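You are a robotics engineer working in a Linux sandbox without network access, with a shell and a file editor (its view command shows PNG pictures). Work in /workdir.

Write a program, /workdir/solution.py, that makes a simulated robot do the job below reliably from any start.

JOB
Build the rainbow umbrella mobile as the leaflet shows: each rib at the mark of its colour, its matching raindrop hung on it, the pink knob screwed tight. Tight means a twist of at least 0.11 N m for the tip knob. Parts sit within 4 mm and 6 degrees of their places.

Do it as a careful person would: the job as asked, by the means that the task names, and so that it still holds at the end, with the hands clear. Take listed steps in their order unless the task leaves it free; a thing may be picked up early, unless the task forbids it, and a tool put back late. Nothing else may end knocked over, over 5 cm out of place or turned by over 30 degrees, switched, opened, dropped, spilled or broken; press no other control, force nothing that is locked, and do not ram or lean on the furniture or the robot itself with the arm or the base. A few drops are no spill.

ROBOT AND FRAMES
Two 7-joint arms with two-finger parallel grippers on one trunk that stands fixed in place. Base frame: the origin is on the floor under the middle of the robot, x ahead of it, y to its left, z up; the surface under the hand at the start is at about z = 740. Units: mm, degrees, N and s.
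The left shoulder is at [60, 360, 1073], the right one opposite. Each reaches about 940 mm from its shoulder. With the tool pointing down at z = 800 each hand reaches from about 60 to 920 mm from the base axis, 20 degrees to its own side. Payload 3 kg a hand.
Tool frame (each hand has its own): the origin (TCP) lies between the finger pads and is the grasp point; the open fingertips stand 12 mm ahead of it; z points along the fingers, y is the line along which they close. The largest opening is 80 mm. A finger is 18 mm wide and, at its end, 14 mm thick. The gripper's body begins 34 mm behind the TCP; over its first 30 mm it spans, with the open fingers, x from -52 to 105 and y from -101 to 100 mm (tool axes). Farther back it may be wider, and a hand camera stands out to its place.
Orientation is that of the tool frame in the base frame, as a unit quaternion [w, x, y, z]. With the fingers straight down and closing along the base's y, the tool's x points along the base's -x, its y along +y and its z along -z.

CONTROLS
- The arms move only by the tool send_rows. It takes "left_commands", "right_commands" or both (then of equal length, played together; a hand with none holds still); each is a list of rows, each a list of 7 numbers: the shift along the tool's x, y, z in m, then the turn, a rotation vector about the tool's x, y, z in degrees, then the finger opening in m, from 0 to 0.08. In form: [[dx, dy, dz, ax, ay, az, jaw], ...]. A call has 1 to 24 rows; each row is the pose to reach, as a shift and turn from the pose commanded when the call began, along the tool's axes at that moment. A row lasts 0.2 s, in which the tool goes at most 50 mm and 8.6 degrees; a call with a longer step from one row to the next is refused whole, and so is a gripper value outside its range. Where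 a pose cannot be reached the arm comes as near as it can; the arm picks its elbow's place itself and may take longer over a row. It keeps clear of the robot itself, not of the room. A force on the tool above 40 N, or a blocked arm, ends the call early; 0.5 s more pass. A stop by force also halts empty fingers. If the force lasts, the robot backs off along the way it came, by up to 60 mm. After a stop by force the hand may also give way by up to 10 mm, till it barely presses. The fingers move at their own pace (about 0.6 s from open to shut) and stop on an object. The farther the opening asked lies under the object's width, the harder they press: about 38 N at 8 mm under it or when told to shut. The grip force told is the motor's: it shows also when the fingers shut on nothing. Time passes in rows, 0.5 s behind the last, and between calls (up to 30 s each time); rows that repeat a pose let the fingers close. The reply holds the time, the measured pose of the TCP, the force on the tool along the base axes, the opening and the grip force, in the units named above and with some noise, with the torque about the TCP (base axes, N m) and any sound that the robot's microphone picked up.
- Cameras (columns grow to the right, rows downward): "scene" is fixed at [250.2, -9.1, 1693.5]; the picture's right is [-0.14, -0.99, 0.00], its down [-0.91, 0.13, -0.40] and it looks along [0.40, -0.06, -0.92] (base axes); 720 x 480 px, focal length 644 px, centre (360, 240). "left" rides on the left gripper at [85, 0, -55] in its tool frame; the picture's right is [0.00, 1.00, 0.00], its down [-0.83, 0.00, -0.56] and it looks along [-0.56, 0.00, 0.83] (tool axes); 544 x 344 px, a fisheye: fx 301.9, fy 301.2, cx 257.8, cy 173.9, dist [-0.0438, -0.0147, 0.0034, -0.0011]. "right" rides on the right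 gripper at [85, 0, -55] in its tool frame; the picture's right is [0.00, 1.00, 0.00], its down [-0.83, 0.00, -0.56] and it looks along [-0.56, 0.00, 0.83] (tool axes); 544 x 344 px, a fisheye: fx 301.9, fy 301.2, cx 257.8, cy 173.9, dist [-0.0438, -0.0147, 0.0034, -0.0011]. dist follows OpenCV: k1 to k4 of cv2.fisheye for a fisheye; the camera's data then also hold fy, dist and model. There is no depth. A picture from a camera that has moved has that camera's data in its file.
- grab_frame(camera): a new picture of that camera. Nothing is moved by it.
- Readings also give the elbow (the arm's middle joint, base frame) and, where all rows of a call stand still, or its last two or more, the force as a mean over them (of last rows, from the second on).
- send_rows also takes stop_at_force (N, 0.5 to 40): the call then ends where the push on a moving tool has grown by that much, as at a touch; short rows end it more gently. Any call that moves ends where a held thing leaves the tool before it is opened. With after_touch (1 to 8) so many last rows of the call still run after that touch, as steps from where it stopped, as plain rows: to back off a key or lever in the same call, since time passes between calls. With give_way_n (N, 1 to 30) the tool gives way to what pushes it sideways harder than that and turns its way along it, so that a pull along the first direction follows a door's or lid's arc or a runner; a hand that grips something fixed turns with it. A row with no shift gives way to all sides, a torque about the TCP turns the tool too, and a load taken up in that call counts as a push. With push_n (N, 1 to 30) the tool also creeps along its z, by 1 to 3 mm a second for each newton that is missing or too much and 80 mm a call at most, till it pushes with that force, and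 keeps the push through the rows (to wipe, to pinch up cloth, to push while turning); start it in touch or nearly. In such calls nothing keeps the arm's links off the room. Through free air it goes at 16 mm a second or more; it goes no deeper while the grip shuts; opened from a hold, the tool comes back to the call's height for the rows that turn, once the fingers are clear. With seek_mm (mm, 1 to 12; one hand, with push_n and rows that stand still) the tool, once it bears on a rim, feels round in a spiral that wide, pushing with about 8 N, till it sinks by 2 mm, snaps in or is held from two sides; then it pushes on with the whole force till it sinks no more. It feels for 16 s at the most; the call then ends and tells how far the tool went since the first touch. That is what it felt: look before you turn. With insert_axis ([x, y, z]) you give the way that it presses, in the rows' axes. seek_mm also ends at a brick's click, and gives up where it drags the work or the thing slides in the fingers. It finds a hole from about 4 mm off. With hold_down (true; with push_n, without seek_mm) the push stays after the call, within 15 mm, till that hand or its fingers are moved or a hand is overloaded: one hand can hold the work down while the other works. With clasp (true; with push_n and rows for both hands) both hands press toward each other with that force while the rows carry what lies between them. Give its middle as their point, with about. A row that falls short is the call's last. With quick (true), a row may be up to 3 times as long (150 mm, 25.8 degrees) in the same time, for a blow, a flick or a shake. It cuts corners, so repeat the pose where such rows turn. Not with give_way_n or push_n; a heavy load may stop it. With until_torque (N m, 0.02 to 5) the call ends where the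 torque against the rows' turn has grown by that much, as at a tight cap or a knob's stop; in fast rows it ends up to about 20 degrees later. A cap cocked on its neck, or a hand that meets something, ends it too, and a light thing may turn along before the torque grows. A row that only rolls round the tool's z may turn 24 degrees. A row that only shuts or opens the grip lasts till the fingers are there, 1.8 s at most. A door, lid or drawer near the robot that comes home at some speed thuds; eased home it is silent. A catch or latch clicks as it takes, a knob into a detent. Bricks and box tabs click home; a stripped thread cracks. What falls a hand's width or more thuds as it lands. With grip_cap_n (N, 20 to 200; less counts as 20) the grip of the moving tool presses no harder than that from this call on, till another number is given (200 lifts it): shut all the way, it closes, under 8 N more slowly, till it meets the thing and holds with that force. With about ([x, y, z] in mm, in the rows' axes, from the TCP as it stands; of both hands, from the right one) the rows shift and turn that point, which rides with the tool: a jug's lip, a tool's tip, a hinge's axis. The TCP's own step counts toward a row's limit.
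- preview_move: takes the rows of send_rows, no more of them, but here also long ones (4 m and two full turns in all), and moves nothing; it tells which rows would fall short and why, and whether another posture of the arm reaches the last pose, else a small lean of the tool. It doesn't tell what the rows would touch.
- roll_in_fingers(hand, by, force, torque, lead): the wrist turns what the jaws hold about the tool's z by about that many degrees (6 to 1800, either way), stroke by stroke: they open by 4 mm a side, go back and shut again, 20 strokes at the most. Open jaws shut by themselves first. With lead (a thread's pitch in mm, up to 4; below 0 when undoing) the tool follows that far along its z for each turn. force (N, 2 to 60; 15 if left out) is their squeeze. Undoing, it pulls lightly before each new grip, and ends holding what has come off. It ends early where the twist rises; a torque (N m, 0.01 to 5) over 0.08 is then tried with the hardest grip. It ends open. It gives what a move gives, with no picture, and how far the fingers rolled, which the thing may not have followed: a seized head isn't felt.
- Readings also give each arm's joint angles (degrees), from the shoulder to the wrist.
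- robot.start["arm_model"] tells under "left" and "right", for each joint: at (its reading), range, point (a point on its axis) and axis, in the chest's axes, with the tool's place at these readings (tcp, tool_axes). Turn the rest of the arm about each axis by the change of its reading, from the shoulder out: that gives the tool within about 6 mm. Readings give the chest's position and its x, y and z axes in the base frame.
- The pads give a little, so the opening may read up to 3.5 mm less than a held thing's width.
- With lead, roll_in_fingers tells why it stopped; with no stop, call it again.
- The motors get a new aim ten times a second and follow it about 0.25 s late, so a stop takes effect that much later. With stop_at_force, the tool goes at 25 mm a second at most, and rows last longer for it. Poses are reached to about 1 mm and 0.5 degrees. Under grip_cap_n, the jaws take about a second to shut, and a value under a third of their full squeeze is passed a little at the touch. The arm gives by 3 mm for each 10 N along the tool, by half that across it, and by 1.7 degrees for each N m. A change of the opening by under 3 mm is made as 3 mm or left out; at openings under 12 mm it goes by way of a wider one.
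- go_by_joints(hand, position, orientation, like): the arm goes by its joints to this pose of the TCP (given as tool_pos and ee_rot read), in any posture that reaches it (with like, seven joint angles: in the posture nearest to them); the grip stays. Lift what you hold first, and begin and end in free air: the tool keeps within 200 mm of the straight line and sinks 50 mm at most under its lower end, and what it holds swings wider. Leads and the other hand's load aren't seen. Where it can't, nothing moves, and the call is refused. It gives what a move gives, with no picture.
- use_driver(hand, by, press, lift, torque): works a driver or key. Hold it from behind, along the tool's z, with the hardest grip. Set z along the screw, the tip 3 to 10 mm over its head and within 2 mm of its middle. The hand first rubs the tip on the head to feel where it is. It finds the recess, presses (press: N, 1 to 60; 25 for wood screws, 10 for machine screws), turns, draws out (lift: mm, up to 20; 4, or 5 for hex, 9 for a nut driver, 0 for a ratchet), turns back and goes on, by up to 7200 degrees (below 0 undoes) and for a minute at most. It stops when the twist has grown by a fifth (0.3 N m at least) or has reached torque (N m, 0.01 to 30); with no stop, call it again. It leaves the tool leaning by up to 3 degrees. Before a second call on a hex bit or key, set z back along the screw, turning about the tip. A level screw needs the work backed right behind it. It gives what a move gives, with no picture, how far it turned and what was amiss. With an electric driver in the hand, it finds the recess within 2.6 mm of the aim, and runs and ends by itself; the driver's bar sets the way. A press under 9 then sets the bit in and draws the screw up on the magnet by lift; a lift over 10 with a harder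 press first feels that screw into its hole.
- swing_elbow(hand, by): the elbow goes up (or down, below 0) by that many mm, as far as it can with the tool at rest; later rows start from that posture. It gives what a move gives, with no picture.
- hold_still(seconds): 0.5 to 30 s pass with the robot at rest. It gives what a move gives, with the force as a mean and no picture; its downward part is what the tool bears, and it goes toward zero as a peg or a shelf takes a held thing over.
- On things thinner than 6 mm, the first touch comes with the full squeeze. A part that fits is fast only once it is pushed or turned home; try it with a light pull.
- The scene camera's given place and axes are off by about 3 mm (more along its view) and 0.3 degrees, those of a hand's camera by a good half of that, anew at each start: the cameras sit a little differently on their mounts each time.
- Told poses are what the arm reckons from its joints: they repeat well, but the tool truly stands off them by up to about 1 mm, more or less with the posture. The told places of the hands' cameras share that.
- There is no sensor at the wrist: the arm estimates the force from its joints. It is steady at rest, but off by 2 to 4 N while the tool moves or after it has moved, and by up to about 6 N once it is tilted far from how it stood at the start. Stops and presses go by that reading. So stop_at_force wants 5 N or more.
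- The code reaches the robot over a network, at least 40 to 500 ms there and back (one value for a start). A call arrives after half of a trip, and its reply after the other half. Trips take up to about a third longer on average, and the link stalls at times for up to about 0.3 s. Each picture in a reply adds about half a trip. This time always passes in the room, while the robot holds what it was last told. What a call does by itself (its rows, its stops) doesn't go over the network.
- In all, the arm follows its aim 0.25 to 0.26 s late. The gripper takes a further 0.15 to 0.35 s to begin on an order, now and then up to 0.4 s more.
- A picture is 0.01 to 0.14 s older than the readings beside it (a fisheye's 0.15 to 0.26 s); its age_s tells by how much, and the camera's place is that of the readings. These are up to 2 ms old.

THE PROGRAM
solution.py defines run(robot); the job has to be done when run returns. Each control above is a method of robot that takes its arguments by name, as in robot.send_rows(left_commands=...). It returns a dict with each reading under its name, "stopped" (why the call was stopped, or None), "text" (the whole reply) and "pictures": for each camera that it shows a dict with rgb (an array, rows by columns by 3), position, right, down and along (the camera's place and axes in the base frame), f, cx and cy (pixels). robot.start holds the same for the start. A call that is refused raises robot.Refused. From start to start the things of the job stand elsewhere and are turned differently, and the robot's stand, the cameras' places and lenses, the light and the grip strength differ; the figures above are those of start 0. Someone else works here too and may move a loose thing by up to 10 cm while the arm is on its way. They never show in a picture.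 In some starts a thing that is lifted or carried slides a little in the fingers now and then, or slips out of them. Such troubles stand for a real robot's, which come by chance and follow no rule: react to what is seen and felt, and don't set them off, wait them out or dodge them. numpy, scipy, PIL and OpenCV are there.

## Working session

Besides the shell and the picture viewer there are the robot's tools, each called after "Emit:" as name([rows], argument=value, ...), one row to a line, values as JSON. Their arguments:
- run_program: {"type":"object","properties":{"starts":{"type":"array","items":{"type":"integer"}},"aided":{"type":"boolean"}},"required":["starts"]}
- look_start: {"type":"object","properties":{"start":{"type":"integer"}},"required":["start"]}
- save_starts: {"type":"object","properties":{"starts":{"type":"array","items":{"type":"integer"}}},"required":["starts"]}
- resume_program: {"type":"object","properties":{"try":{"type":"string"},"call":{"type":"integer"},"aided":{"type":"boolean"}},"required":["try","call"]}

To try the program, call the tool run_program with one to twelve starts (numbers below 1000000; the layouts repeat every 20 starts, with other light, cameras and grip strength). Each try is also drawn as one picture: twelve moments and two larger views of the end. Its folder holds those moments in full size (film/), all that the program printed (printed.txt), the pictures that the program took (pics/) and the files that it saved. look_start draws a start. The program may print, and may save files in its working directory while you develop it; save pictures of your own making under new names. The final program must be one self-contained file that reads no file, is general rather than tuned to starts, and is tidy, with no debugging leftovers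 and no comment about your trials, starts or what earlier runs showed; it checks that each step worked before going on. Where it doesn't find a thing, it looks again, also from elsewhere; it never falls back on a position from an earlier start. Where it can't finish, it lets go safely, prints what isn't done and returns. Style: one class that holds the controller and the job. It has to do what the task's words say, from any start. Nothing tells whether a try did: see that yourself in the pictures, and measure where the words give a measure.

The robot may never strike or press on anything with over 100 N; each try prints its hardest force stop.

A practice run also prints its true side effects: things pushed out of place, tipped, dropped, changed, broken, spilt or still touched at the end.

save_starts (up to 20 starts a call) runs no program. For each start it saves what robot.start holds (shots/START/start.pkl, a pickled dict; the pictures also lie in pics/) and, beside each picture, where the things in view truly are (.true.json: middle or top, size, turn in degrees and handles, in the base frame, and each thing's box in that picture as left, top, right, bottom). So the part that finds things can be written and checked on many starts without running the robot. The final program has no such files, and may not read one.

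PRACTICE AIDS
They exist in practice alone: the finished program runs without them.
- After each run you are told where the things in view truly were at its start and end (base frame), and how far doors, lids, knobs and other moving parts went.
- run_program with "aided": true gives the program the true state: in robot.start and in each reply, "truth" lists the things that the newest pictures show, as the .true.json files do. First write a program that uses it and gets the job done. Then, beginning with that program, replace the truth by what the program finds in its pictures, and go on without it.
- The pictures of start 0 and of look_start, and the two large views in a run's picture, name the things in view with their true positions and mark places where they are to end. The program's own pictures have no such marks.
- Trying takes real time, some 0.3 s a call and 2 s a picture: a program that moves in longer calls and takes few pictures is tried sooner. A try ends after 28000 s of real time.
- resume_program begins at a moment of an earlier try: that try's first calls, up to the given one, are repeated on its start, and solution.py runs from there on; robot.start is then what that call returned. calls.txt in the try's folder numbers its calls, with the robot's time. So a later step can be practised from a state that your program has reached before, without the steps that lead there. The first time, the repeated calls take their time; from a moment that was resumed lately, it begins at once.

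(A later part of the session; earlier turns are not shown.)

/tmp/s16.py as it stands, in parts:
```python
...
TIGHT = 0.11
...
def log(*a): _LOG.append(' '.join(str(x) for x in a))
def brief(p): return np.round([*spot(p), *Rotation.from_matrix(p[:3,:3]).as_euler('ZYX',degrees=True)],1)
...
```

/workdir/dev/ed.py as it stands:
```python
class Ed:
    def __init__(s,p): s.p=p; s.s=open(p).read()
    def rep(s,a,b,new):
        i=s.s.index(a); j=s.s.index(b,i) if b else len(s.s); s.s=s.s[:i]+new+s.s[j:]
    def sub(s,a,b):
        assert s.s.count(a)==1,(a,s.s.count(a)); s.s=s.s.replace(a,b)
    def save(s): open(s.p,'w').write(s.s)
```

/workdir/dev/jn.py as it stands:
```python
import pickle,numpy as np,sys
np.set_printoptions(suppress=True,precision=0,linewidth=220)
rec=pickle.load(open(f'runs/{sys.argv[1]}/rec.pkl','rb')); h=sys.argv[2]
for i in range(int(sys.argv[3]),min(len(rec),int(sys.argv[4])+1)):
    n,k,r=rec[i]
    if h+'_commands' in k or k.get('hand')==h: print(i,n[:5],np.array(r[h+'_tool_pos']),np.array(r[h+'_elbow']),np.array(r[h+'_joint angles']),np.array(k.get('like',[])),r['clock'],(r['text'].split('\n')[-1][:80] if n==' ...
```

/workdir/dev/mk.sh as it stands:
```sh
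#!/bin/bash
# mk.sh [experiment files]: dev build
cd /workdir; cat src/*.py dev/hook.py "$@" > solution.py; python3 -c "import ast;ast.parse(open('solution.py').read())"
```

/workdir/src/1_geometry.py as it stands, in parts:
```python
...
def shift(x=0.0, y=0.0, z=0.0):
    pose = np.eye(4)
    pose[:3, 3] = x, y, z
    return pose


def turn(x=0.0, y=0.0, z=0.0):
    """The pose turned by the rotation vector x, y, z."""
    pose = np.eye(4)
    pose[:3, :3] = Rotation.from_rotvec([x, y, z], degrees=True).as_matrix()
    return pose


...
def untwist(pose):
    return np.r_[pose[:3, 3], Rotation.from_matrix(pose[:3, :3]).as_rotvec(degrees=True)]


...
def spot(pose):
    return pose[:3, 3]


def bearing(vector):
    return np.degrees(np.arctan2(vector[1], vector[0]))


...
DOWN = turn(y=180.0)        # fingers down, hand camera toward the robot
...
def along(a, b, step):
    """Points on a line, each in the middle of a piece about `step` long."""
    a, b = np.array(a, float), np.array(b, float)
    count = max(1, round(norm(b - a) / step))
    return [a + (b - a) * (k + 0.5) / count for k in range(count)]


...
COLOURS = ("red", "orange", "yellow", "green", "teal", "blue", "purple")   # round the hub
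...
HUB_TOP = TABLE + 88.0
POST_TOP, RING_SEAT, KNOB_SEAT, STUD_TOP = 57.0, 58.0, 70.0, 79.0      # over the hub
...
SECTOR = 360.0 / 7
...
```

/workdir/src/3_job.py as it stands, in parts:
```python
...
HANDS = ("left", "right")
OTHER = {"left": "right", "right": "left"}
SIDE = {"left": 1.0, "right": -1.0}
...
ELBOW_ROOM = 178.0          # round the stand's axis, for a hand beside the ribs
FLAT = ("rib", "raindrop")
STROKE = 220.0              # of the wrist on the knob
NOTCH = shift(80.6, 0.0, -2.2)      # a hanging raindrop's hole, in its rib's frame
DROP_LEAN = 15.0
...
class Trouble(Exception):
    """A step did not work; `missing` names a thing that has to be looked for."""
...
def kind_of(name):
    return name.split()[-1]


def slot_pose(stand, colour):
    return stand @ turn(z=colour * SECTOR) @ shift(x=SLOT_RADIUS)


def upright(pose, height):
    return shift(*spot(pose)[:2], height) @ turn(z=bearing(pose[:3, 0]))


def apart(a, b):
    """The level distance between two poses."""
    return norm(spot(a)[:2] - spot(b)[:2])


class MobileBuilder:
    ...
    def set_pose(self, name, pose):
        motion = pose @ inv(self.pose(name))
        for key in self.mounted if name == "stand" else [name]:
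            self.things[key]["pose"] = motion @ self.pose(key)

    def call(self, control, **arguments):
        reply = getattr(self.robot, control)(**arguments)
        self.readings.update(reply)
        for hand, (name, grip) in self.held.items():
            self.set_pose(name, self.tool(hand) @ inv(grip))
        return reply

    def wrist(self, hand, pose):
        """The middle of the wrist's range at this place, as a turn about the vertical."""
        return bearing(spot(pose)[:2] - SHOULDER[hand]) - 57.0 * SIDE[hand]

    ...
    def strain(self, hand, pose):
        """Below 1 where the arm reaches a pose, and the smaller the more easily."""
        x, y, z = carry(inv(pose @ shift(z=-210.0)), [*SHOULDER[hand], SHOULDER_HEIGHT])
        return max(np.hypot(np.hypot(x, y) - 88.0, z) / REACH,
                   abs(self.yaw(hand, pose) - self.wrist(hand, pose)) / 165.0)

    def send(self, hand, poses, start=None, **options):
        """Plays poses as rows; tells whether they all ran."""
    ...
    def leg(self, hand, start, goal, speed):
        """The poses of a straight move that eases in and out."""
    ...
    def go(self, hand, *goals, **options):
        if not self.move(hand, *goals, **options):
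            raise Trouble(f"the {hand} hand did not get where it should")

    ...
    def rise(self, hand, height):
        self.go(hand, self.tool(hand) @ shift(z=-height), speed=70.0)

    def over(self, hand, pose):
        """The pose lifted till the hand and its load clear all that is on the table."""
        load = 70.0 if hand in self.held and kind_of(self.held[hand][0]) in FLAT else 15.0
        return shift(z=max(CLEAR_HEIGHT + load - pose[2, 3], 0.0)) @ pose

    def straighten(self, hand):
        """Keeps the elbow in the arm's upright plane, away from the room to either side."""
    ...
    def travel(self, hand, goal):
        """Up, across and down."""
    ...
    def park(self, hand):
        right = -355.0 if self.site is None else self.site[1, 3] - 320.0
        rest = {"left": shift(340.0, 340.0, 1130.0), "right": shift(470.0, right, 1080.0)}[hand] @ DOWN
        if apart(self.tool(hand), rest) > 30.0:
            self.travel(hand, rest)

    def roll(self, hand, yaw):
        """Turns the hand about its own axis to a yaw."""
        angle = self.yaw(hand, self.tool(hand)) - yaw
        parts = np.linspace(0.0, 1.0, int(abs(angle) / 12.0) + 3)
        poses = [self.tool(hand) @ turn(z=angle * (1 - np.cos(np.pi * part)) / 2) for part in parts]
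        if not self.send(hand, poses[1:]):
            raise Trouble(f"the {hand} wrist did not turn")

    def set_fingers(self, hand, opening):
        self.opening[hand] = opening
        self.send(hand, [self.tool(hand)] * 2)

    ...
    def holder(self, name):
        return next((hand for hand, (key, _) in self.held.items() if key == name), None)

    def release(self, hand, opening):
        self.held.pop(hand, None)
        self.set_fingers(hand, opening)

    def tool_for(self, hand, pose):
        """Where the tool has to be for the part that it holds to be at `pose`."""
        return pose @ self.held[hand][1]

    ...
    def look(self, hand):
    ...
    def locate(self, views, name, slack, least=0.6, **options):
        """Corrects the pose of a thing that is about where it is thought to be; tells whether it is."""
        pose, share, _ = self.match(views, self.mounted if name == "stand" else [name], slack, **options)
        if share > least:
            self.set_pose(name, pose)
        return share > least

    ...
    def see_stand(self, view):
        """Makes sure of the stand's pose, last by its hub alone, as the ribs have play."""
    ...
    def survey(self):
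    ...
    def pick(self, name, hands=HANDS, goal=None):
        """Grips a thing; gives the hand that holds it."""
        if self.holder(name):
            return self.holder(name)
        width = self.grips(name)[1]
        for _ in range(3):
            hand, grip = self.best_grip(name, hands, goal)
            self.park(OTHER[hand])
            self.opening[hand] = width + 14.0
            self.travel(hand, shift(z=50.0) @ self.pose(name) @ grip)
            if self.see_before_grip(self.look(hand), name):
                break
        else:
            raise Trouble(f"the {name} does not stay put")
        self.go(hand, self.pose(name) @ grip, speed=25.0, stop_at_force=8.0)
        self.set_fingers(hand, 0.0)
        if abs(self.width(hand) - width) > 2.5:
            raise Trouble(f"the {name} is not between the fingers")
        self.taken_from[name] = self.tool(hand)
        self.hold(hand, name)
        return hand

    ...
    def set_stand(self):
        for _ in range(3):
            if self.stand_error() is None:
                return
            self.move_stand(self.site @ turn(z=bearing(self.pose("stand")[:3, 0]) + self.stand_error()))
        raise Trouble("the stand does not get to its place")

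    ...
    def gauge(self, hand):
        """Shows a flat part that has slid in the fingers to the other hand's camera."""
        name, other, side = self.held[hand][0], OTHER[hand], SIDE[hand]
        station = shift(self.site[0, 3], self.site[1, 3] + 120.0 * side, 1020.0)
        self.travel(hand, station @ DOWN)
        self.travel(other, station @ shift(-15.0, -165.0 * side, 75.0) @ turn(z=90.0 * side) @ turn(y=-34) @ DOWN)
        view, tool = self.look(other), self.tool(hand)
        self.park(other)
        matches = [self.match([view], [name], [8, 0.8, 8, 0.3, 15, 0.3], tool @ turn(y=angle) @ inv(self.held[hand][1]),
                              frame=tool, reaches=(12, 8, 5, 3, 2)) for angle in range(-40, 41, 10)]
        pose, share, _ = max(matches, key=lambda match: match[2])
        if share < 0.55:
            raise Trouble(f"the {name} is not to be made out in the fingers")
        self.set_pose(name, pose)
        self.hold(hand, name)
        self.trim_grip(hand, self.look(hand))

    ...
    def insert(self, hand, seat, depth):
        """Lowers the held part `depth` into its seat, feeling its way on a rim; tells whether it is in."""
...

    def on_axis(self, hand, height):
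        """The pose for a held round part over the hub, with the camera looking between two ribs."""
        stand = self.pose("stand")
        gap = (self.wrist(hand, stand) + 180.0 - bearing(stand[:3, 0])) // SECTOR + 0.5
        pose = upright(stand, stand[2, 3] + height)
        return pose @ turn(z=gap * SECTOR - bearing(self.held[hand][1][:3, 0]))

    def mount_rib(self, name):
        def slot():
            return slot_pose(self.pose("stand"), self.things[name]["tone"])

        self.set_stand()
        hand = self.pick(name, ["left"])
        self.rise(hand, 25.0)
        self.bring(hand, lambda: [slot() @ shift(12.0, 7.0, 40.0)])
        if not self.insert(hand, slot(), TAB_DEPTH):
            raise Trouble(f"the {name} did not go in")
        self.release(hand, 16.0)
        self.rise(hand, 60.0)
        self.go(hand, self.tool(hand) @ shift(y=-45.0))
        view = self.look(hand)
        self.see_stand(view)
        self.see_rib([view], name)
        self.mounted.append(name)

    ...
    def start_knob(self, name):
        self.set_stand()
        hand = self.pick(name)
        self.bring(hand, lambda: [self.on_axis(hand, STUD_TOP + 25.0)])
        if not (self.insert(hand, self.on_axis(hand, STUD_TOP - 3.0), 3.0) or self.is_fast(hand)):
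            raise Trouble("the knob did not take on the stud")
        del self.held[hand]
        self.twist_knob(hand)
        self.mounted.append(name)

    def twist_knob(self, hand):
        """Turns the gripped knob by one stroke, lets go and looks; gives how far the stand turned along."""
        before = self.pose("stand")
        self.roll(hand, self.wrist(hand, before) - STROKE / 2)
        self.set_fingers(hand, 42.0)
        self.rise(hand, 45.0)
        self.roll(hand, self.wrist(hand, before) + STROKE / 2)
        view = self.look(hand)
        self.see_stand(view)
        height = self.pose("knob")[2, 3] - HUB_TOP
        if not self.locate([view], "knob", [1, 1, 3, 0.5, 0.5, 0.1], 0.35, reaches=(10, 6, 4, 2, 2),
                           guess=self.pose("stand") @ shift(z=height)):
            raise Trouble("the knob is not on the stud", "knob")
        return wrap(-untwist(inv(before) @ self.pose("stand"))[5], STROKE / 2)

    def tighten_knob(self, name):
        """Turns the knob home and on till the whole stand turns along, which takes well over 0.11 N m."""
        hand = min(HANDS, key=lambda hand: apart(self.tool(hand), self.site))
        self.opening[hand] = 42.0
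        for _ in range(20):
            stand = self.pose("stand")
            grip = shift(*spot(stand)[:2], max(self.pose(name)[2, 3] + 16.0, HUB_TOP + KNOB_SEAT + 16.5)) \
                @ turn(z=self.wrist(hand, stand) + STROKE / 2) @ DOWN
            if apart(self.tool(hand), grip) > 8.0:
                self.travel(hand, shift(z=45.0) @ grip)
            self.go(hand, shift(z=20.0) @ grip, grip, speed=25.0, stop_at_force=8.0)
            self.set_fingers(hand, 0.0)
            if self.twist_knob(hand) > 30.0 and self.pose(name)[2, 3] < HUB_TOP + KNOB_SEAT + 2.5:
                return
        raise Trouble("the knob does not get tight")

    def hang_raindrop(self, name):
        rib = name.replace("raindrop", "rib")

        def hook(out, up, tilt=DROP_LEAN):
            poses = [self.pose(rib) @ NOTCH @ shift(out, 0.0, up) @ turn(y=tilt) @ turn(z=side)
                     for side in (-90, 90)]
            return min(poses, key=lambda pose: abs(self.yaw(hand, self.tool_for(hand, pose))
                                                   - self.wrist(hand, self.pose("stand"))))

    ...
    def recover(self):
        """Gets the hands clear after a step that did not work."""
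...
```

Emit:
run_program(starts=[313,305,310], aided=true)

```text
start 313: the program ran to its end; ended at 157 s after 81 calls; force stops 0; side effects: mobile rib red is still touched; picture: runs/017_start313/film.png
truly, at the start (base frame, mm): mobile stand middle [628.0, -20.0, 824.0], turned -137.0 degrees; umbrella rib middle [495.0, 183.0, 779.0], turned 90.0 degrees; raindrop pendant middle [600.0, -287.0, 784.0], turned -90.0 degrees; umbrella rib middle [600.0, 183.0, 779.0], turned 90.0 degrees; raindrop pendant middle [664.0, -287.0, 784.0], turned -90.0 degrees; umbrella rib middle [705.0, 183.0, 779.0], turned 90.0 degrees; raindrop pendant middle [504.0, -223.0, 784.0], turned -90.0 degrees; umbrella rib middle [565.0, 183.0, 779.0], turned 90.0 degrees; raindrop pendant middle [568.0, -223.0, 784.0], turned -90.0 degrees; umbrella rib middle [670.0, 183.0, 779.0], turned 90.0 degrees; raindrop pendant middle [632.0, -223.0, 784.0], turned -90.0 degrees; umbrella rib middle [530.0, 183.0, 779.0], turned 90.0 degrees; raindrop pendant middle [696.0, -223.0, 784.0], turned -90.0 degrees; umbrella rib middle [635.0, 183.0, 779.0], turned 90.0 degrees; raindrop pendant middle [536.0, -287.0, 784.0], turned -90.0 degrees; crown ring middle [470.0, -105.0, 746.0], turned 127.0 degrees
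truly, at the end (base frame, mm): mobile stand middle [550.0, -37.0, 824.0], turned -135.0 degrees; umbrella rib middle [516.0, 103.0, 1014.0], turned 120.0 degrees; raindrop pendant middle [600.0, -287.0, 784.0], turned -90.0 degrees; umbrella rib middle [600.0, 183.0, 779.0], turned 90.0 degrees; raindrop pendant middle [664.0, -287.0, 784.0], turned -90.0 degrees; umbrella rib middle [705.0, 183.0, 779.0], turned 90.0 degrees; raindrop pendant middle [504.0, -223.0, 784.0], turned -90.0 degrees; umbrella rib middle [565.0, 183.0, 779.0], turned 90.0 degrees; raindrop pendant middle [568.0, -223.0, 784.0], turned -90.0 degrees; umbrella rib middle [670.0, 183.0, 779.0], turned 90.0 degrees; raindrop pendant middle [632.0, -223.0, 784.0], turned -90.0 degrees; umbrella rib middle [530.0, 183.0, 779.0], turned 90.0 degrees; raindrop pendant middle [696.0, -223.0, 784.0], turned -90.0 degrees; umbrella rib middle [635.0, 183.0, 779.0], turned 90.0 degrees; raindrop pendant middle [536.0, -287.0, 784.0], turned -90.0 degrees; crown ring middle [662.0, -379.0, 746.0], turned 126.0 degrees
red rib: the stand has been moved
red rib: the left hand did not get where it should
  self.recover()
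    ~~~~~~~~~~~~^^
  File "solution.py", line 1211, in recover
    self.gauge(hand)
    ~~~~~~~~~~^^^^^^
  File "solution.py", line 1025, in gauge
    self.travel(hand, station @ DOWN)
    ~~~~~~~~~~~^^^^^^^^^^^^^^^^^^^^^^
  File "solution.py", line 695, in travel
    self.go(hand, corner)
    ~~~~~~~^^^^^^^^^^^^^^
  File "solution.py", line 659, in go
    raise Trouble(f"the {hand} hand did not get where it should")
<run_path>.Trouble: the left hand did not get where it should

start 305: the program ran to its end; ended at 843 s after 443 calls; force stops 0; side effects: none; picture: runs/017_start305/film.png
truly, at the start (base frame, mm): mobile stand middle [622.0, -4.0, 824.0], turned -161.0 degrees; umbrella rib middle [495.0, 183.0, 779.0], turned 90.0 degrees; raindrop pendant middle [600.0, -287.0, 784.0], turned -90.0 degrees; umbrella rib middle [600.0, 183.0, 779.0], turned 90.0 degrees; raindrop pendant middle [664.0, -287.0, 784.0], turned -90.0 degrees; umbrella rib middle [705.0, 183.0, 779.0], turned 90.0 degrees; raindrop pendant middle [504.0, -223.0, 784.0], turned -90.0 degrees; umbrella rib middle [565.0, 183.0, 779.0], turned 90.0 degrees; raindrop pendant middle [568.0, -223.0, 784.0], turned -90.0 degrees; umbrella rib middle [670.0, 183.0, 779.0], turned 90.0 degrees; raindrop pendant middle [632.0, -223.0, 784.0], turned -90.0 degrees; umbrella rib middle [530.0, 183.0, 779.0], turned 90.0 degrees; raindrop pendant middle [696.0, -223.0, 784.0], turned -90.0 degrees; umbrella rib middle [635.0, 183.0, 779.0], turned 90.0 degrees; raindrop pendant middle [536.0, -287.0, 784.0], turned -90.0 degrees; crown ring middle [760.0, 34.0, 746.0], turned 20.0 degrees
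truly, at the end (base frame, mm): mobile stand middle [554.0, -36.0, 824.0], turned 38.0 degrees; umbrella rib middle [499.0, -7.0, 850.0], turned 153.0 degrees; raindrop pendant middle [462.0, 11.0, 821.0], turned -115.0 degrees; umbrella rib middle [498.0, -63.0, 850.0], turned -155.0 degrees; raindrop pendant middle [460.0, -80.0, 821.0], turned -66.0 degrees; umbrella rib middle [540.0, -97.0, 850.0], turned -103.0 degrees; raindrop pendant middle [531.0, -137.0, 821.0], turned -15.0 degrees; umbrella rib middle [592.0, -86.0, 850.0], turned -53.0 degrees; raindrop pendant middle [617.0, -119.0, 821.0], turned -143.0 degrees; umbrella rib middle [616.0, -38.0, 850.0], turned -1.0 degrees; raindrop pendant middle [658.0, -39.0, 821.0], turned -89.0 degrees; umbrella rib middle [594.0, 12.0, 850.0], turned 50.0 degrees; raindrop pendant middle [620.0, 44.0, 821.0], turned -41.0 degrees; umbrella rib middle [541.0, 24.0, 849.0], turned 103.0 degrees; raindrop pendant middle [532.0, 65.0, 821.0], turned -169.0 degrees; crown ring middle [554.0, -36.0, 892.0], turned -20.0 degrees

start 310: the program ran to its end; ended at 953 s after 442 calls; force stops 0; side effects: none; picture: runs/017_start310/film.png
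truly, at the start (base frame, mm): mobile stand middle [548.0, -39.0, 824.0], turned -90.0 degrees; umbrella rib middle [495.0, 183.0, 779.0], turned 90.0 degrees; raindrop pendant middle [600.0, -287.0, 784.0], turned -90.0 degrees; umbrella rib middle [600.0, 183.0, 779.0], turned 90.0 degrees; raindrop pendant middle [664.0, -287.0, 784.0], turned -90.0 degrees; umbrella rib middle [705.0, 183.0, 779.0], turned 90.0 degrees; raindrop pendant middle [504.0, -223.0, 784.0], turned -90.0 degrees; umbrella rib middle [565.0, 183.0, 779.0], turned 90.0 degrees; raindrop pendant middle [568.0, -223.0, 784.0], turned -90.0 degrees; umbrella rib middle [670.0, 183.0, 779.0], turned 90.0 degrees; raindrop pendant middle [632.0, -223.0, 784.0], turned -90.0 degrees; umbrella rib middle [530.0, 183.0, 779.0], turned 90.0 degrees; raindrop pendant middle [696.0, -223.0, 784.0], turned -90.0 degrees; umbrella rib middle [635.0, 183.0, 779.0], turned 90.0 degrees; raindrop pendant middle [536.0, -287.0, 784.0], turned -90.0 degrees; crown ring middle [717.0, -6.0, 746.0], turned 170.0 degrees
truly, at the end (base frame, mm): mobile stand middle [549.0, -36.0, 824.0], turned 146.0 degrees; umbrella rib middle [540.0, -98.0, 850.0], turned -98.0 degrees; raindrop pendant middle [534.0, -138.0, 821.0], turned -8.0 degrees; umbrella rib middle [591.0, -81.0, 850.0], turned -47.0 degrees; raindrop pendant middle [619.0, -111.0, 821.0], turned -141.0 degrees; umbrella rib middle [610.0, -31.0, 850.0], turned 5.0 degrees; raindrop pendant middle [652.0, -28.0, 821.0], turned -86.0 degrees; umbrella rib middle [584.0, 15.0, 850.0], turned 56.0 degrees; raindrop pendant middle [606.0, 49.0, 821.0], turned -36.0 degrees; umbrella rib middle [530.0, 23.0, 850.0], turned 107.0 degrees; raindrop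 pendant middle [518.0, 63.0, 821.0], turned -164.0 degrees; umbrella rib middle [491.0, -13.0, 850.0], turned 159.0 degrees; raindrop pendant middle [452.0, 2.0, 821.0], turned -111.0 degrees; umbrella rib middle [495.0, -67.0, 849.0], turned -150.0 degrees; raindrop pendant middle [459.0, -89.0, 821.0], turned -59.0 degrees; crown ring middle [549.0, -36.0, 892.0], turned 129.0 degrees
```

```bash
cd /workdir; tail -42 runs/017_start313/log.txt | cut -c1-230; for r in 305 310; do echo "== $r"; grep PRINT runs/017_start$r/log.txt; awk '/===== start_knob/,/===== hang/' runs/017_start$r/log.txt | grep -E "roll|PRINT|stand None x1 |knob 7" | sed -E 's/\{.*\}//; s/F \[.*//; s/d \[[^]]*\]//' | cut -c1-200; done; python3 dev/fin.py '017_*'; python3 dev/jn.py 017_start313 left 70 82
```

```text
    try: (globals().get('experiment') or _run0)(Spy(robot, replay))
         ~~~~~~~~~~~~~~~~~~~~~~~~~~~~~~~~~~~~~~^^^^^^^^^^^^^^^^^^^^
  File "solution.py", line 1241, in run
    MobileBuilder(robot).run()
    ~~~~~~~~~~~~~~~~~~~~~~~~^^
  File "solution.py", line 1234, in run
    if not self.attempt(step, name):
           ~~~~~~~~~~~~^^^^^^^^^^^^
  File "solution.py", line 1320, in _att
    def _att(self, step, *a): log('=====', step.__name__, *a); return _att0(self, step, *a)
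                                                                      ~~~~~^^^^^^^^^^^^^^^^
  File "solution.py", line 1224, in attempt
    self.recover()
    ~~~~~~~~~~~~^^
  File "solution.py", line 1211, in recover
    self.gauge(hand)
    ~~~~~~~~~~^^^^^^
  File "solution.py", line 1025, in gauge
    self.travel(hand, station @ DOWN)
    ~~~~~~~~~~~^^^^^^^^^^^^^^^^^^^^^^
  File "solution.py", line 695, in travel
    self.go(hand, corner)
    ~~~~~~~^^^^^^^^^^^^^^
  File "solution.py", line 659, in go
    raise Trouble(f"the {hand} hand did not get where it should")
<run_path>.Trouble: the left hand did not get where it should

PRINT   self.recover()
    ~~~~~~~~~~~~^^
  File "solution.py", line 1211, in recover
    self.gauge(hand)
    ~~~~~~~~~~^^^^^^
  File "solution.py", line 1025, in gauge
    self.travel(hand, station @ DOWN)
    ~~~~~~~~~~~^^^^^^^^^^^^^^^^^^^^^^
  File "solution.py", line 695, in travel
    self.go(hand, corner)
    ~~~~~~~^^^^^^^^^^^^^^
  File "solution.py", line 659, in go
    raise Trouble(f"the {hand} hand did not get where it should")
<run_path>.Trouble: the left hand did not get where it should

== 305
   fit102 knob 7 x1 v1  share 0.91 n 69 at [ 539.9 -380.5  740.1  165.3    0.     0. ]
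   fit104 stand None x1 v1  share 0.95 n 36 at [548.4 -38.  828.7 -69.3   0.   -0. ]
   fit105 knob 7 x1 v1  share 0.71 n 46 at [ 551.8  -37.1  959.9  -94.9    0.2 -180. ]
   fit107 stand None x1 v1  share 0.81 n 25 at [548.4 -37.5 828.9 -69.3   0.   -0.1]
   fit108 knob 7 x1 v1  share 0.69 n 44 at [ 548.9  -37.7  949.   -94.9    1.4 -180. ]
   fit110 stand None x1 v1  share 0.45 n 23 at [551.6 -35.3 828.5 -72.7  -0.   -0.1]
   fit111 knob 7 x1 v1  share 0.82 n 62 at [552.  -35.4 904.  -72.5   0.   -0.1]
   fit113 stand None x1 v1  share 0.57 n 29 at [552.7 -34.9 828.6 -73.6  -0.1  -0.1]
   fit114 knob 7 x1 v1  share 0.78 n 59 at [553.  -35.  903.3 -73.5  -0.1  -0.1]
   fit116 stand None x1 v1  share 0.46 n 24 at [554.1 -35.  828.6 -77.7   0.   -0.2]
   fit117 knob 7 x1 v1  share 0.79 n 60 at [554.5 -35.1 902.8 -77.5   0.   -0.2]
   fit119 stand None x1 v1  share 0.52 n 31 at [555.4 -33.9 828.5 -83.1   0.   -0.2]
   fit120 knob 7 x1 v1  share 0.79 n 60 at [555.7 -34.  902.  -83.   -0.   -0.2]
   fit122 stand None x1 v1  share 0.53 n 27 at [555.9 -32.7 828.6 -90.1  -0.   -0.1]
   fit123 knob 7 x1 v1  share 0.80 n 61 at [556.3 -32.8 901.7 -89.9  -0.   -0.1]
   fit125 stand None x1 v1  share 0.50 n 25 at [556.7 -32.  828.6 -93.2  -0.   -0.1]
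   fit126 knob 7 x1 v1  share 0.82 n 62 at [557.3 -32.1 901.5 -93.    0.   -0.1]
   fit128 stand None x1 v1  share 0.42 n 20 at [557.7 -30.4 828.6 -96.3  -0.1  -0.1]
   fit129 knob 7 x1 v1  share 0.87 n 66 at [558.3 -30.4 900.7 -96.1  -0.1  -0.1]
   fit131 stand None x1 v1  share 0.37 n 14 at [ 559.9  -30.4  828.6 -104.3   -0.1   -0. ]
   fit132 knob 7 x1 v1  share 0.83 n 63 at [ 560.3  -30.6  899.9 -104.1   -0.1   -0.1]
   fit134 stand None x1 v1  share 0.49 n 18 at [ 560.9  -29.3  828.6 -111.5   -0.1    0. ]
   fit135 knob 7 x1 v1  share 0.84 n 64 at [ 561.2  -29.4  899.3 -111.2   -0.1   -0. ]
   fit137 stand None x1 v1  share 0.57 n 28 at [ 563.1  -28.1  828.5 -121.5   -0.1   -0.1]
   fit138 knob 7 x1 v1  share 0.83 n 63 at [ 563.7  -28.1  899.1 -121.2   -0.1   -0.1]
   fit144 stand None x1 v1  share 0.55 n 21 at [564.7 -26.5 828.  153.4  -0.    0. ]
   fit145 knob 7 x1 v1  share 0.88 n 67 at [565.  -26.6 898.5 153.4  -0.    0. ]
== 310
   fit99 knob 7 x1 v1  share 0.95 n 72 at [ 537.2 -378.5  740.1   89.5    0.    -0. ]
   fit101 stand None x1 v1  share 0.82 n 28 at [547.5 -38.4 828.3  26.2  -0.   -0. ]
   fit102 knob 7 x1 v1  share 0.70 n 46 at [ 547.2  -39.7  960.  -102.3   -0.4 -179.9]
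   fit104 stand None x1 v1  share 0.87 n 27 at [547.6 -38.2 828.5  26.1  -0.1  -0. ]
   fit105 knob 7 x1 v1  share 0.68 n 45 at [ 546.5  -39.9  948.5 -102.3    0.9  179.7]
   fit107 stand None x1 v1  share 0.53 n 27 at [548.  -37.5 828.6  26.3  -0.    0. ]
   fit108 knob 7 x1 v1  share 0.75 n 57 at [548.6 -37.6 904.6  26.3  -0.    0.1]
   fit114 stand None x1 v1  share 0.44 n 24 at [544.3 -37.9 828.   20.9   0.    0. ]
   fit115 knob 7 x1 v1  share 0.75 n 57 at [545.2 -38.1 904.3  20.9   0.    0. ]
   fit121 stand None x1 v1  share 0.43 n 23 at [541.5 -39.4 828.   17.    0.    0. ]
   fit122 knob 7 x1 v1  share 0.63 n 48 at [541.9 -39.5 902.7  17.1   0.    0. ]
   fit124 stand None x1 v1  share 0.43 n 26 at [539.7 -38.1 828.7  18.1  -0.    0.1]
   fit125 knob 7 x1 v1  share 0.70 n 53 at [540.4 -38.4 903.   18.1   0.    0.1]
   fit127 stand None x1 v1  share 0.42 n 22 at [537.5 -36.9 828.6  13.   -0.    0.1]
   fit128 knob 7 x1 v1  share 0.46 n 35 at [537.4 -37.3 900.8  13.    0.    0.1]
   fit130 stand None x1 v1  share 0.32 n 16 at [533.8 -35.4 828.5   7.5   0.    0. ]
   fit131 knob 7 x1 v1  share 0.58 n 44 at [534.  -35.8 901.    7.7   0.    0. ]
   fit133 stand None x1 v1  share 0.42 n 18 at [531.  -34.  828.3  -0.4   0.   -0. ]
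   fit134 knob 7 x1 v1  share 0.55 n 42 at [531.2 -34.2 900.7  -0.3   0.   -0. ]
   fit136 stand None x1 v1  share 0.17 n 7 at [528.1 -32.1 828.4  -6.3   0.    0.1]
   fit137 knob 7 x1 v1  share 0.47 n 36 at [528.8 -32.7 900.6  -6.    0.1   0.1]
   fit143 stand None x1 v1  share 0.19 n 8 at [526.5 -29.5 828.  -13.    0.    0. ]
   fit144 knob 7 x1 v1  share 0.55 n 42 at [527.4 -29.9 899.8 -12.9   0.    0. ]
   fit146 stand None x1 v1  share 0.27 n 13 at [525.7 -28.1 828.1 -16.6   0.   -0.1]
   fit147 knob 7 x1 v1  share 0.55 n 42 at [525.6 -28.6 899.2 -16.2   0.1  -0. ]
   fit153 stand None x1 v1  share 0.29 n 14 at [523.5 -27.4 828.  -98.5  -0.   -0. ]
   fit154 knob 7 x1 v1  share 0.40 n 22 at [523.1 -28.  897.9 -98.5   0.   -0. ]
017_start305 | red 4/2.5 t5 x-3.4 | ora 0/0.0 t2 x-1.5 | yel -2/-2.7 t2 x-0.3 | gre 0/0.4 t2 x-0.1 | tea 3/3.5 t3 x0.9 | blu -1/-0.2 t2 x1.0 | pur -2/-1.3 t2 x0.8
017_start310 | red 0/-0.3 t2 x-0.1 | ora -4/-3.7 t3 x0.4 | yel -1/-1.4 t2 x-0.3 | gre -3/-3.2 t3 x-1.8 | tea -2/-2.3 t2 x2.4 | blu 0/-0.0 t2 x0.2 | pur 1/-0.1 t2 x1.5
017_start313
77 send_ [ 340.  340. 1156.] [-129.  441. 1327.] [ 19. -53. -11. 150.  -8.  83.  14.] [] 148.2 
78 send_ [ 479.  132. 1079.] [  87.  379. 1398.] [ 54. -13. -24. 131.  -6.  62. -74.] [] 151.6 
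79 send_ [ 510.   86. 1062.] [ 120.  331. 1393.] [ 56.  -3. -25. 123.  -2.  60. -98.] [] 153.0 
80 go_by [ 511.   86. 1062.] [ 119.  328. 1393.] [ 43.  -3. -11. 123.  -1.  60. -98.] [ 31.  -3.   0. 123.   0.  60. -98.] 154.6 chest axes: [[1.0, 0.0, 0.0], [0.0, 1.0, 0.0], [0.0, 0.0, 1.0]]
81 send_ [ 529.   84. 1040.] [ 138.  313. 1387.] [ 40.   2. -10. 121.   1.  58. -29.] [] 157.2 
```

```bash
cd /workdir; awk '/===== mount_rib red/,/Traceback/' runs/017_start313/log.txt | grep -v "^   fit" | cut -c1-330 | tail -48; python3 dev/jn.py 017_start313 left 56 82
```

```text
#38 send r 13 {'stop_at_force': 8.0} p [626.9 -21.  876.4] F [-0.4 -0.8  0.6] M 0.09 w 27.4 t 72.6 
#39 send r 2  p [627.2 -21.3 876.4] F [-0.7 -1.2  0.4] M 0.1 w 13.9 t 74.0 
#40 send r 4  p [627.5 -21.2 880.4] F [-0.9 -1.1 -7.9] M -0.18 w 13.9 t 75.4 
#41 send r 19 {'stop_at_force': 10.0} p [548.5 -37.2 886.1] F [ 0.3  0.4 -7.9] M -0.11 w 13.9 t 79.8 
#42 send r 5  p [548.5 -37.4 878.2] F [-0.7  0.3 -7.1] M -0.04 w 13.9 t 81.4 
#43 send r 2  p [547.9 -36.7 878.9] F [-0.7 -0.9  1.1] M 0.1 w 37.9 t 82.8 
#44 send r 7  p [547.9 -37.1 939.1] F [-0.9 -0.9  0.2] M -0.05 w 37.9 t 84.8 
#45 picture right
#46 send r 3  p [547.7 -37.2 959.5] F [ 0.  -0.7 -0.3] M -0.02 w 37.9 t 86.2 
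#47 send r 13  p [ 470.5 -356.6 1080.7] F [ 0.5 -1.1  0.7] M -0.01 w 37.9 t 89.4 
#48 go_b r 0 {'hand': 'right', 'position': [470.5, -356.6, 1080.7], 'orientation': [-0.003, 0.001, 1.0, -0.001], 'like': [0.5313554806996756, -25.1, 0.0, 142.0, 0.0, 62.8, 6.7]} p [ 470.5 -356.1 1080.5] F [-0.3 -0.5  0.3] M 0.17 w 37.9 t 90.6 
#49 send l 14  p [493.2 159.8 960. ] F [ 0.   0.1 -1.1] M -0.04 w 18.5 t 94.0 
#50 send l 5  p [492.8 160.9 858.5] F [-1.2 -0.3  2.2] M 0.04 w 18.5 t 95.6 
#51 picture left
#52 send l 13 {'stop_at_force': 8.0} p [495.4 159.8 805.8] F [-0.9  0.1  0.8] M 0.13 w 18.5 t 99.1 
#53 send l 2  p [495.4 159.8 805.7] F [-0.9  0.1  0.8] M 0.13 w 3.6 t 100.5 
#54 send l 4  p [495.1 160.  830.5] F [-0.7 -0.1  0.2] M 0.19 w 3.6 t 101.9 
#55 send l 7  p [ 495.1  160.6 1014.8] F [-1.3 -1.3  1.5] M 0.05 w 3.6 t 103.9 
#56 send l 16  p [ 598.3  -46.6 1016. ] F [0.3 0.2 0. ] M 0.03 w 3.6 t 107.7 
#57 picture left
PRINT red rib: the stand has been moved
#58 send l 14  p [ 570.8   23.5 1019.1] F [-0.3  1.4  0. ] M 0.09 w 3.6 t 111.7 
#59 send l 13  p [ 548.4   82.8 1020.4] F [-0.3 -0.1 -0.6] M -0.08 w 3.6 t 114.9 
#60 go_b l 0 {'hand': 'left', 'position': [548.4, 82.8, 1020.4], 'orientation': [0.003, 0.004, 1.0, 0.002], 'like': [29.715712566481137, 5.4, 0.0, 119.8, 0.0, 54.8, 28.1]} p [ 548.6   82.8 1020. ] F [0.3 0.7 1.1] M 0.05 w 3.6 t 116.1 
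#61 send r 18  p [ 533.8  -82.1 1096.1] F [-1.7 -1.5  1. ] M -0.2 w 37.9 t 120.3 
#62 picture right
#63 send r 18  p [ 469.7 -357.2 1080.5] F [-0.6 -0.7  0.3] M 0.04 w 37.9 t 124.6 
#64 picture left
   far end [-0.47  0.   -0.03]
#65 send l 10  p [ 339.3  339.7 1130.6] F [-0.9  1.5  0. ] M 0.09 w 3.6 t 127.6 
#66 send r 10  p [619.7 -69.4 960. ] F [-0.3 -1.3 -0.5] M -0.25 w 27.9 t 130.3 
#67 send r 3  p [621.  -69.3 925.5] F [-1.2 -0.6  1.5] M 0.08 w 27.9 t 131.5 
#68 picture right
#69 send r 12 {'stop_at_force': 8.0} p [619.4 -69.8 876.3] F [-0.1 -0.8  1.6] M 0.05 w 27.9 t 134.7 
#70 send r 2  p [619.4 -69.9 876.4] F [-0.4 -1.3  1.8] M 0.1 w 13.9 t 136.1 
#71 send r 4  p [619.  -69.6 880.8] F [ 0.3 -0.7 -7.4] M -0.01 w 13.9 t 137.5 
#72 send r 18 {'stop_at_force': 10.0} p [548.5 -37.3 886.1] F [-0.6 -1.3 -8. ] M -0.13 w 13.9 t 141.7 
#73 send r 5  p [548.8 -37.5 878.7] F [-1.  -1.6 -7.4] M 0.08 w 13.9 t 143.2 
#74 send r 2  p [548.9 -37.7 878.1] F [-1.2 -0.9  1.3] M 0.05 w 37.9 t 144.6 
#75 send r 7  p [548.5 -37.7 938.3] F [-1.1 -0.3  0.7] M -0.09 w 37.9 t 146.6 
#76 picture right
#77 send l 4  p [ 339.7  340.  1155.5] F [ 0.7  1.1 -0.1] M 0.05 w 3.6 t 148.2 
#78 send l 14  p [ 479.4  131.5 1078.9] F [-0.8  0.5  0.5] M 0.07 w 3.6 t 151.6 
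#79 send l 13  p [ 510.5   86.1 1061.6] F [ 0.3  0.3 -0.1] M -0.01 w 3.6 t 153.0 
PRINT red rib: the left hand did not get where it should
#80 go_b l 0 {'hand': 'left', 'position': [510.5, 86.1, 1061.6], 'orientation': [-0.002, 0.908, 0.418, 0.003], 'like': [31.46386172266362, -3.2, 0.0, 123.4, 0.0, 59.6, -97.9]} p [ 510.6   86.  1061.5] F [-1.5 -0.5 -0.2] M -0.01 w 3.6 t 154.6 
#81 send l 18  p [ 529.1   83.6 1039.7] F [-8.7  1.6  4.8] M -0.12 w 3.6 t 157.2 
Traceback (most recent call last):
56 send_ [ 598.  -47. 1016.] [ 230.  244. 1326.] [  32.   24.    6.   93.   -2.   62. -160.] [] 107.7 
58 send_ [ 571.   24. 1019.] [ 184.  266. 1360.] [ 42.  14.  -9. 108.   2.  58. -60.] [] 111.7 
59 send_ [ 548.   83. 1020.] [ 153.  299. 1380.] [ 45.   5. -16. 120.   1.  55.  28.] [] 114.9 
60 go_by [ 549.   83. 1020.] [ 156.  304. 1380.] [ 32.   5.  -3. 120.   0.  55.  29.] [ 30.   5.   0. 120.   0.  55.  28.] 116.1 chest axes: [[1.0, 0.0, 0.0], [0.0, 1.0, 0.0], [0.0, 0.0, 1.0]]
65 send_ [ 339.  340. 1131.] [-130.  442. 1325.] [ 19. -54. -11. 154.  -9.  80.  14.] [] 127.6 
77 send_ [ 340.  340. 1156.] [-129.  441. 1327.] [ 19. -53. -11. 150.  -8.  83.  14.] [] 148.2 
78 send_ [ 479.  132. 1079.] [  87.  379. 1398.] [ 54. -13. -24. 131.  -6.  62. -74.] [] 151.6 
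79 send_ [ 510.   86. 1062.] [ 120.  331. 1393.] [ 56.  -3. -25. 123.  -2.  60. -98.] [] 153.0 
80 go_by [ 511.   86. 1062.] [ 119.  328. 1393.] [ 43.  -3. -11. 123.  -1.  60. -98.] [ 31.  -3.   0. 123.   0.  60. -98.] 154.6 chest axes: [[1.0, 0.0, 0.0], [0.0, 1.0, 0.0], [0.0, 0.0, 1.0]]
81 send_ [ 529.   84. 1040.] [ 138.  313. 1387.] [ 40.   2. -10. 121.   1.  58. -29.] [] 157.2 
```

```bash
cd /workdir; python3 - <<'E'
import sys; sys.path.insert(0,'dev')
from ed import Ed
e=Ed('src/3_job.py')
e.rep('    def roll(self, hand, yaw):','    def set_fingers','''    def roll(self, hand, angle):
        """Turns the hand about its own axis."""
        parts = (1 - np.cos(np.linspace(0.0, np.pi, int(abs(angle) / 12.0) + 5))) / 2
        if not self.send(hand, [self.tool(hand) @ turn(z=angle * part) for part in parts[1:]]):
            raise Trouble(f"the {hand} wrist did not turn")

''')
e.sub('STROKE = 220.0              # of the wrist on the knob\n','WRIST_MIDDLE = -45.0        # of the last joint\n')
e.sub('''        if self.holder(name):
            return self.holder(name)
''','''        if self.holder(name):
            self.park(OTHER[self.holder(name)])
            return self.holder(name)
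''')
e.sub('''        self.travel(hand, station @ DOWN)
''','''        self.park(other)
        self.travel(hand, station @ DOWN)
''')
e.rep('    def on_axis(','    def mount_rib','''    def between_ribs(self, hand, height):
        """The tool over the hub, with its camera looking between two ribs."""
        stand = upright(self.pose("stand"), HUB_TOP + height)
        gap = (self.wrist(hand, stand) - bearing(stand[:3, 0])) // SECTOR
        return stand @ turn(z=(gap + 1.0 - 0.5 * (7 % 2 == 0)) * SECTOR) @ DOWN

    def on_axis(self, hand, height):
        """The pose for a held round part over the hub."""
        tool = self.between_ribs(hand, height)
        return upright(tool, tool[2, 3]) @ turn(z=-bearing(self.held[hand][1][:3, 0]))

''')
e.sub('''        gap = (self.wrist(hand, stand) - bearing(stand[:3, 0])) // SECTOR
        return stand @ turn(z=(gap + 1.0 - 0.5 * (7 % 2 == 0)) * SECTOR) @ DOWN
''','''        return stand @ turn(z=round((self.wrist(hand, stand) - bearing(stand[:3, 0])) / SECTOR) * SECTOR) @ DOWN
''')
e.rep('        del self.held[hand]\n        self.twist_knob','    def hang_raindrop','''        del self.held[hand]
        self.call("roll_in_fingers", hand=hand, by=360, force=15.0, lead=PITCH)
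        self.see_knob(hand)
        self.mounted.append(name)

    def see_knob(self, hand):
        """Lets go of the knob and looks at it; gives how far the stand has turned along."""
        before, height = self.pose("stand"), self.pose("knob")[2, 3] - HUB_TOP
        self.set_fingers(hand, 42.0)
        self.rise(hand, 45.0)
        self.roll(hand, SIDE[hand] * (self.readings[hand + "_joint angles"][6] - WRIST_MIDDLE))
        self.straighten(hand)
        self.go(hand, self.between_ribs(hand, KNOB_SEAT + 62.0))
        view = self.look(hand)
        self.see_stand(view)
        if not self.locate([view], "knob", [1, 1, 3, 0.5, 0.5, 0.1], 0.35, reaches=(10, 6, 4, 2, 2),
                           guess=self.pose("stand") @ shift(z=height)):
            raise Trouble("the knob is not on the stud", "knob")
        return -untwist(inv(before) @ self.pose("stand"))[5]

    def tighten_knob(self, name):
        """Runs the knob home, then turns on till the whole stand turns along, which takes well over TIGHT."""
        hand, home = min(HANDS, key=lambda hand: apart(self.tool(hand), self.site)), False
        self.opening[hand] = 42.0
        for _ in range(10):
            grip = self.between_ribs(hand, KNOB_SEAT + (16.5 if home else 18.0))
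            if apart(self.tool(hand), grip) > 8.0:
                self.travel(hand, shift(z=45.0) @ grip)
            self.go(hand, shift(z=45.0) @ grip)
            self.go(hand, grip, speed=25.0, stop_at_force=8.0)
            if home:
                self.set_fingers(hand, 0.0)
                self.roll(hand, 60.0)
                if self.see_knob(hand) > 20.0 and self.pose(name)[2, 3] < HUB_TOP + KNOB_SEAT + 2.5:
                    return
                home = False
            else:
                reply = self.call("roll_in_fingers", hand=hand, by=720, force=15.0, torque=2 * TIGHT, lead=PITCH)
                home = abs(self.see_knob(hand)) > 15.0 or reply["stopped"]
        raise Trouble("the knob does not get tight")

''')
e.sub('FLAT = ("rib"','TIGHT = 0.11\nPITCH = 1.2                 # of the stud\'s thread\nFLAT = ("rib"')
e.save()
E
cat > dev/x8.py <<'E'

def experiment(robot):
    b = MobileBuilder(robot); b.survey(); b.set_stand()
    rng = np.random.default_rng(int(abs(robot.start['left_tool_pos'][0]) * 10))
    names = [COLOURS[k] + ' rib' for k in rng.permutation(7)[:3]] + [COLOURS[k] + ' raindrop' for k in rng.permutation(7)[:3]]
    for name in names:
        try:
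            hand = b.pick(name, ['left' if kind_of(name) == 'rib' else 'right'])
            b.rise(hand, 25.0)
            mode = rng.choice(3, p=[0.3, 0.35, 0.35]); top = b.over(hand, b.tool(hand))
            goal = b.over(hand, b.tool_for(hand, slot_pose(b.pose('stand'), b.things[name]['tone']) @ shift(x=0 if kind_of(name) == 'rib' else 110)))
            if mode == 0: b.go(hand, shift(z=rng.uniform(0, 15)) @ b.tool(hand))
            elif mode == 1: b.go(hand, shift(z=rng.uniform(15, 180)) @ b.tool(hand))
            else:
                b.go(hand, top); P = b.leg(hand, b.tool(hand), goal, 220.0); b.go(hand, P[rng.integers(len(P))])
            log('DROP', name, mode, brief(b.pose(name)))
            b.release(hand, 30.0); b.call('hold_still', seconds=1.5)
            b.opening[hand] = 80.0
            x, y = spot(b.pose(name))[:2]; b.lostname = name
            for d in (-120, -40, 40, 120):
                pose = shift(x, y, 965.0) @ turn(z=b.wrist(hand, b.pose(name)) + d) @ shift(x=-40.0) @ DOWN
                if b.strain(hand, pose) < 1.0: b.travel(hand, pose); b.look(hand)
            b.lostname = None
            b.gone = getattr(b, 'gone', []) + [name]
            b.set_pose(name, shift(z=-500.0) @ b.pose(name))
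        except Trouble as t:
            log('TROUBLE', t); b.recover()
E
dev/mk.sh dev/x8.py
```

```text
(no output)
```

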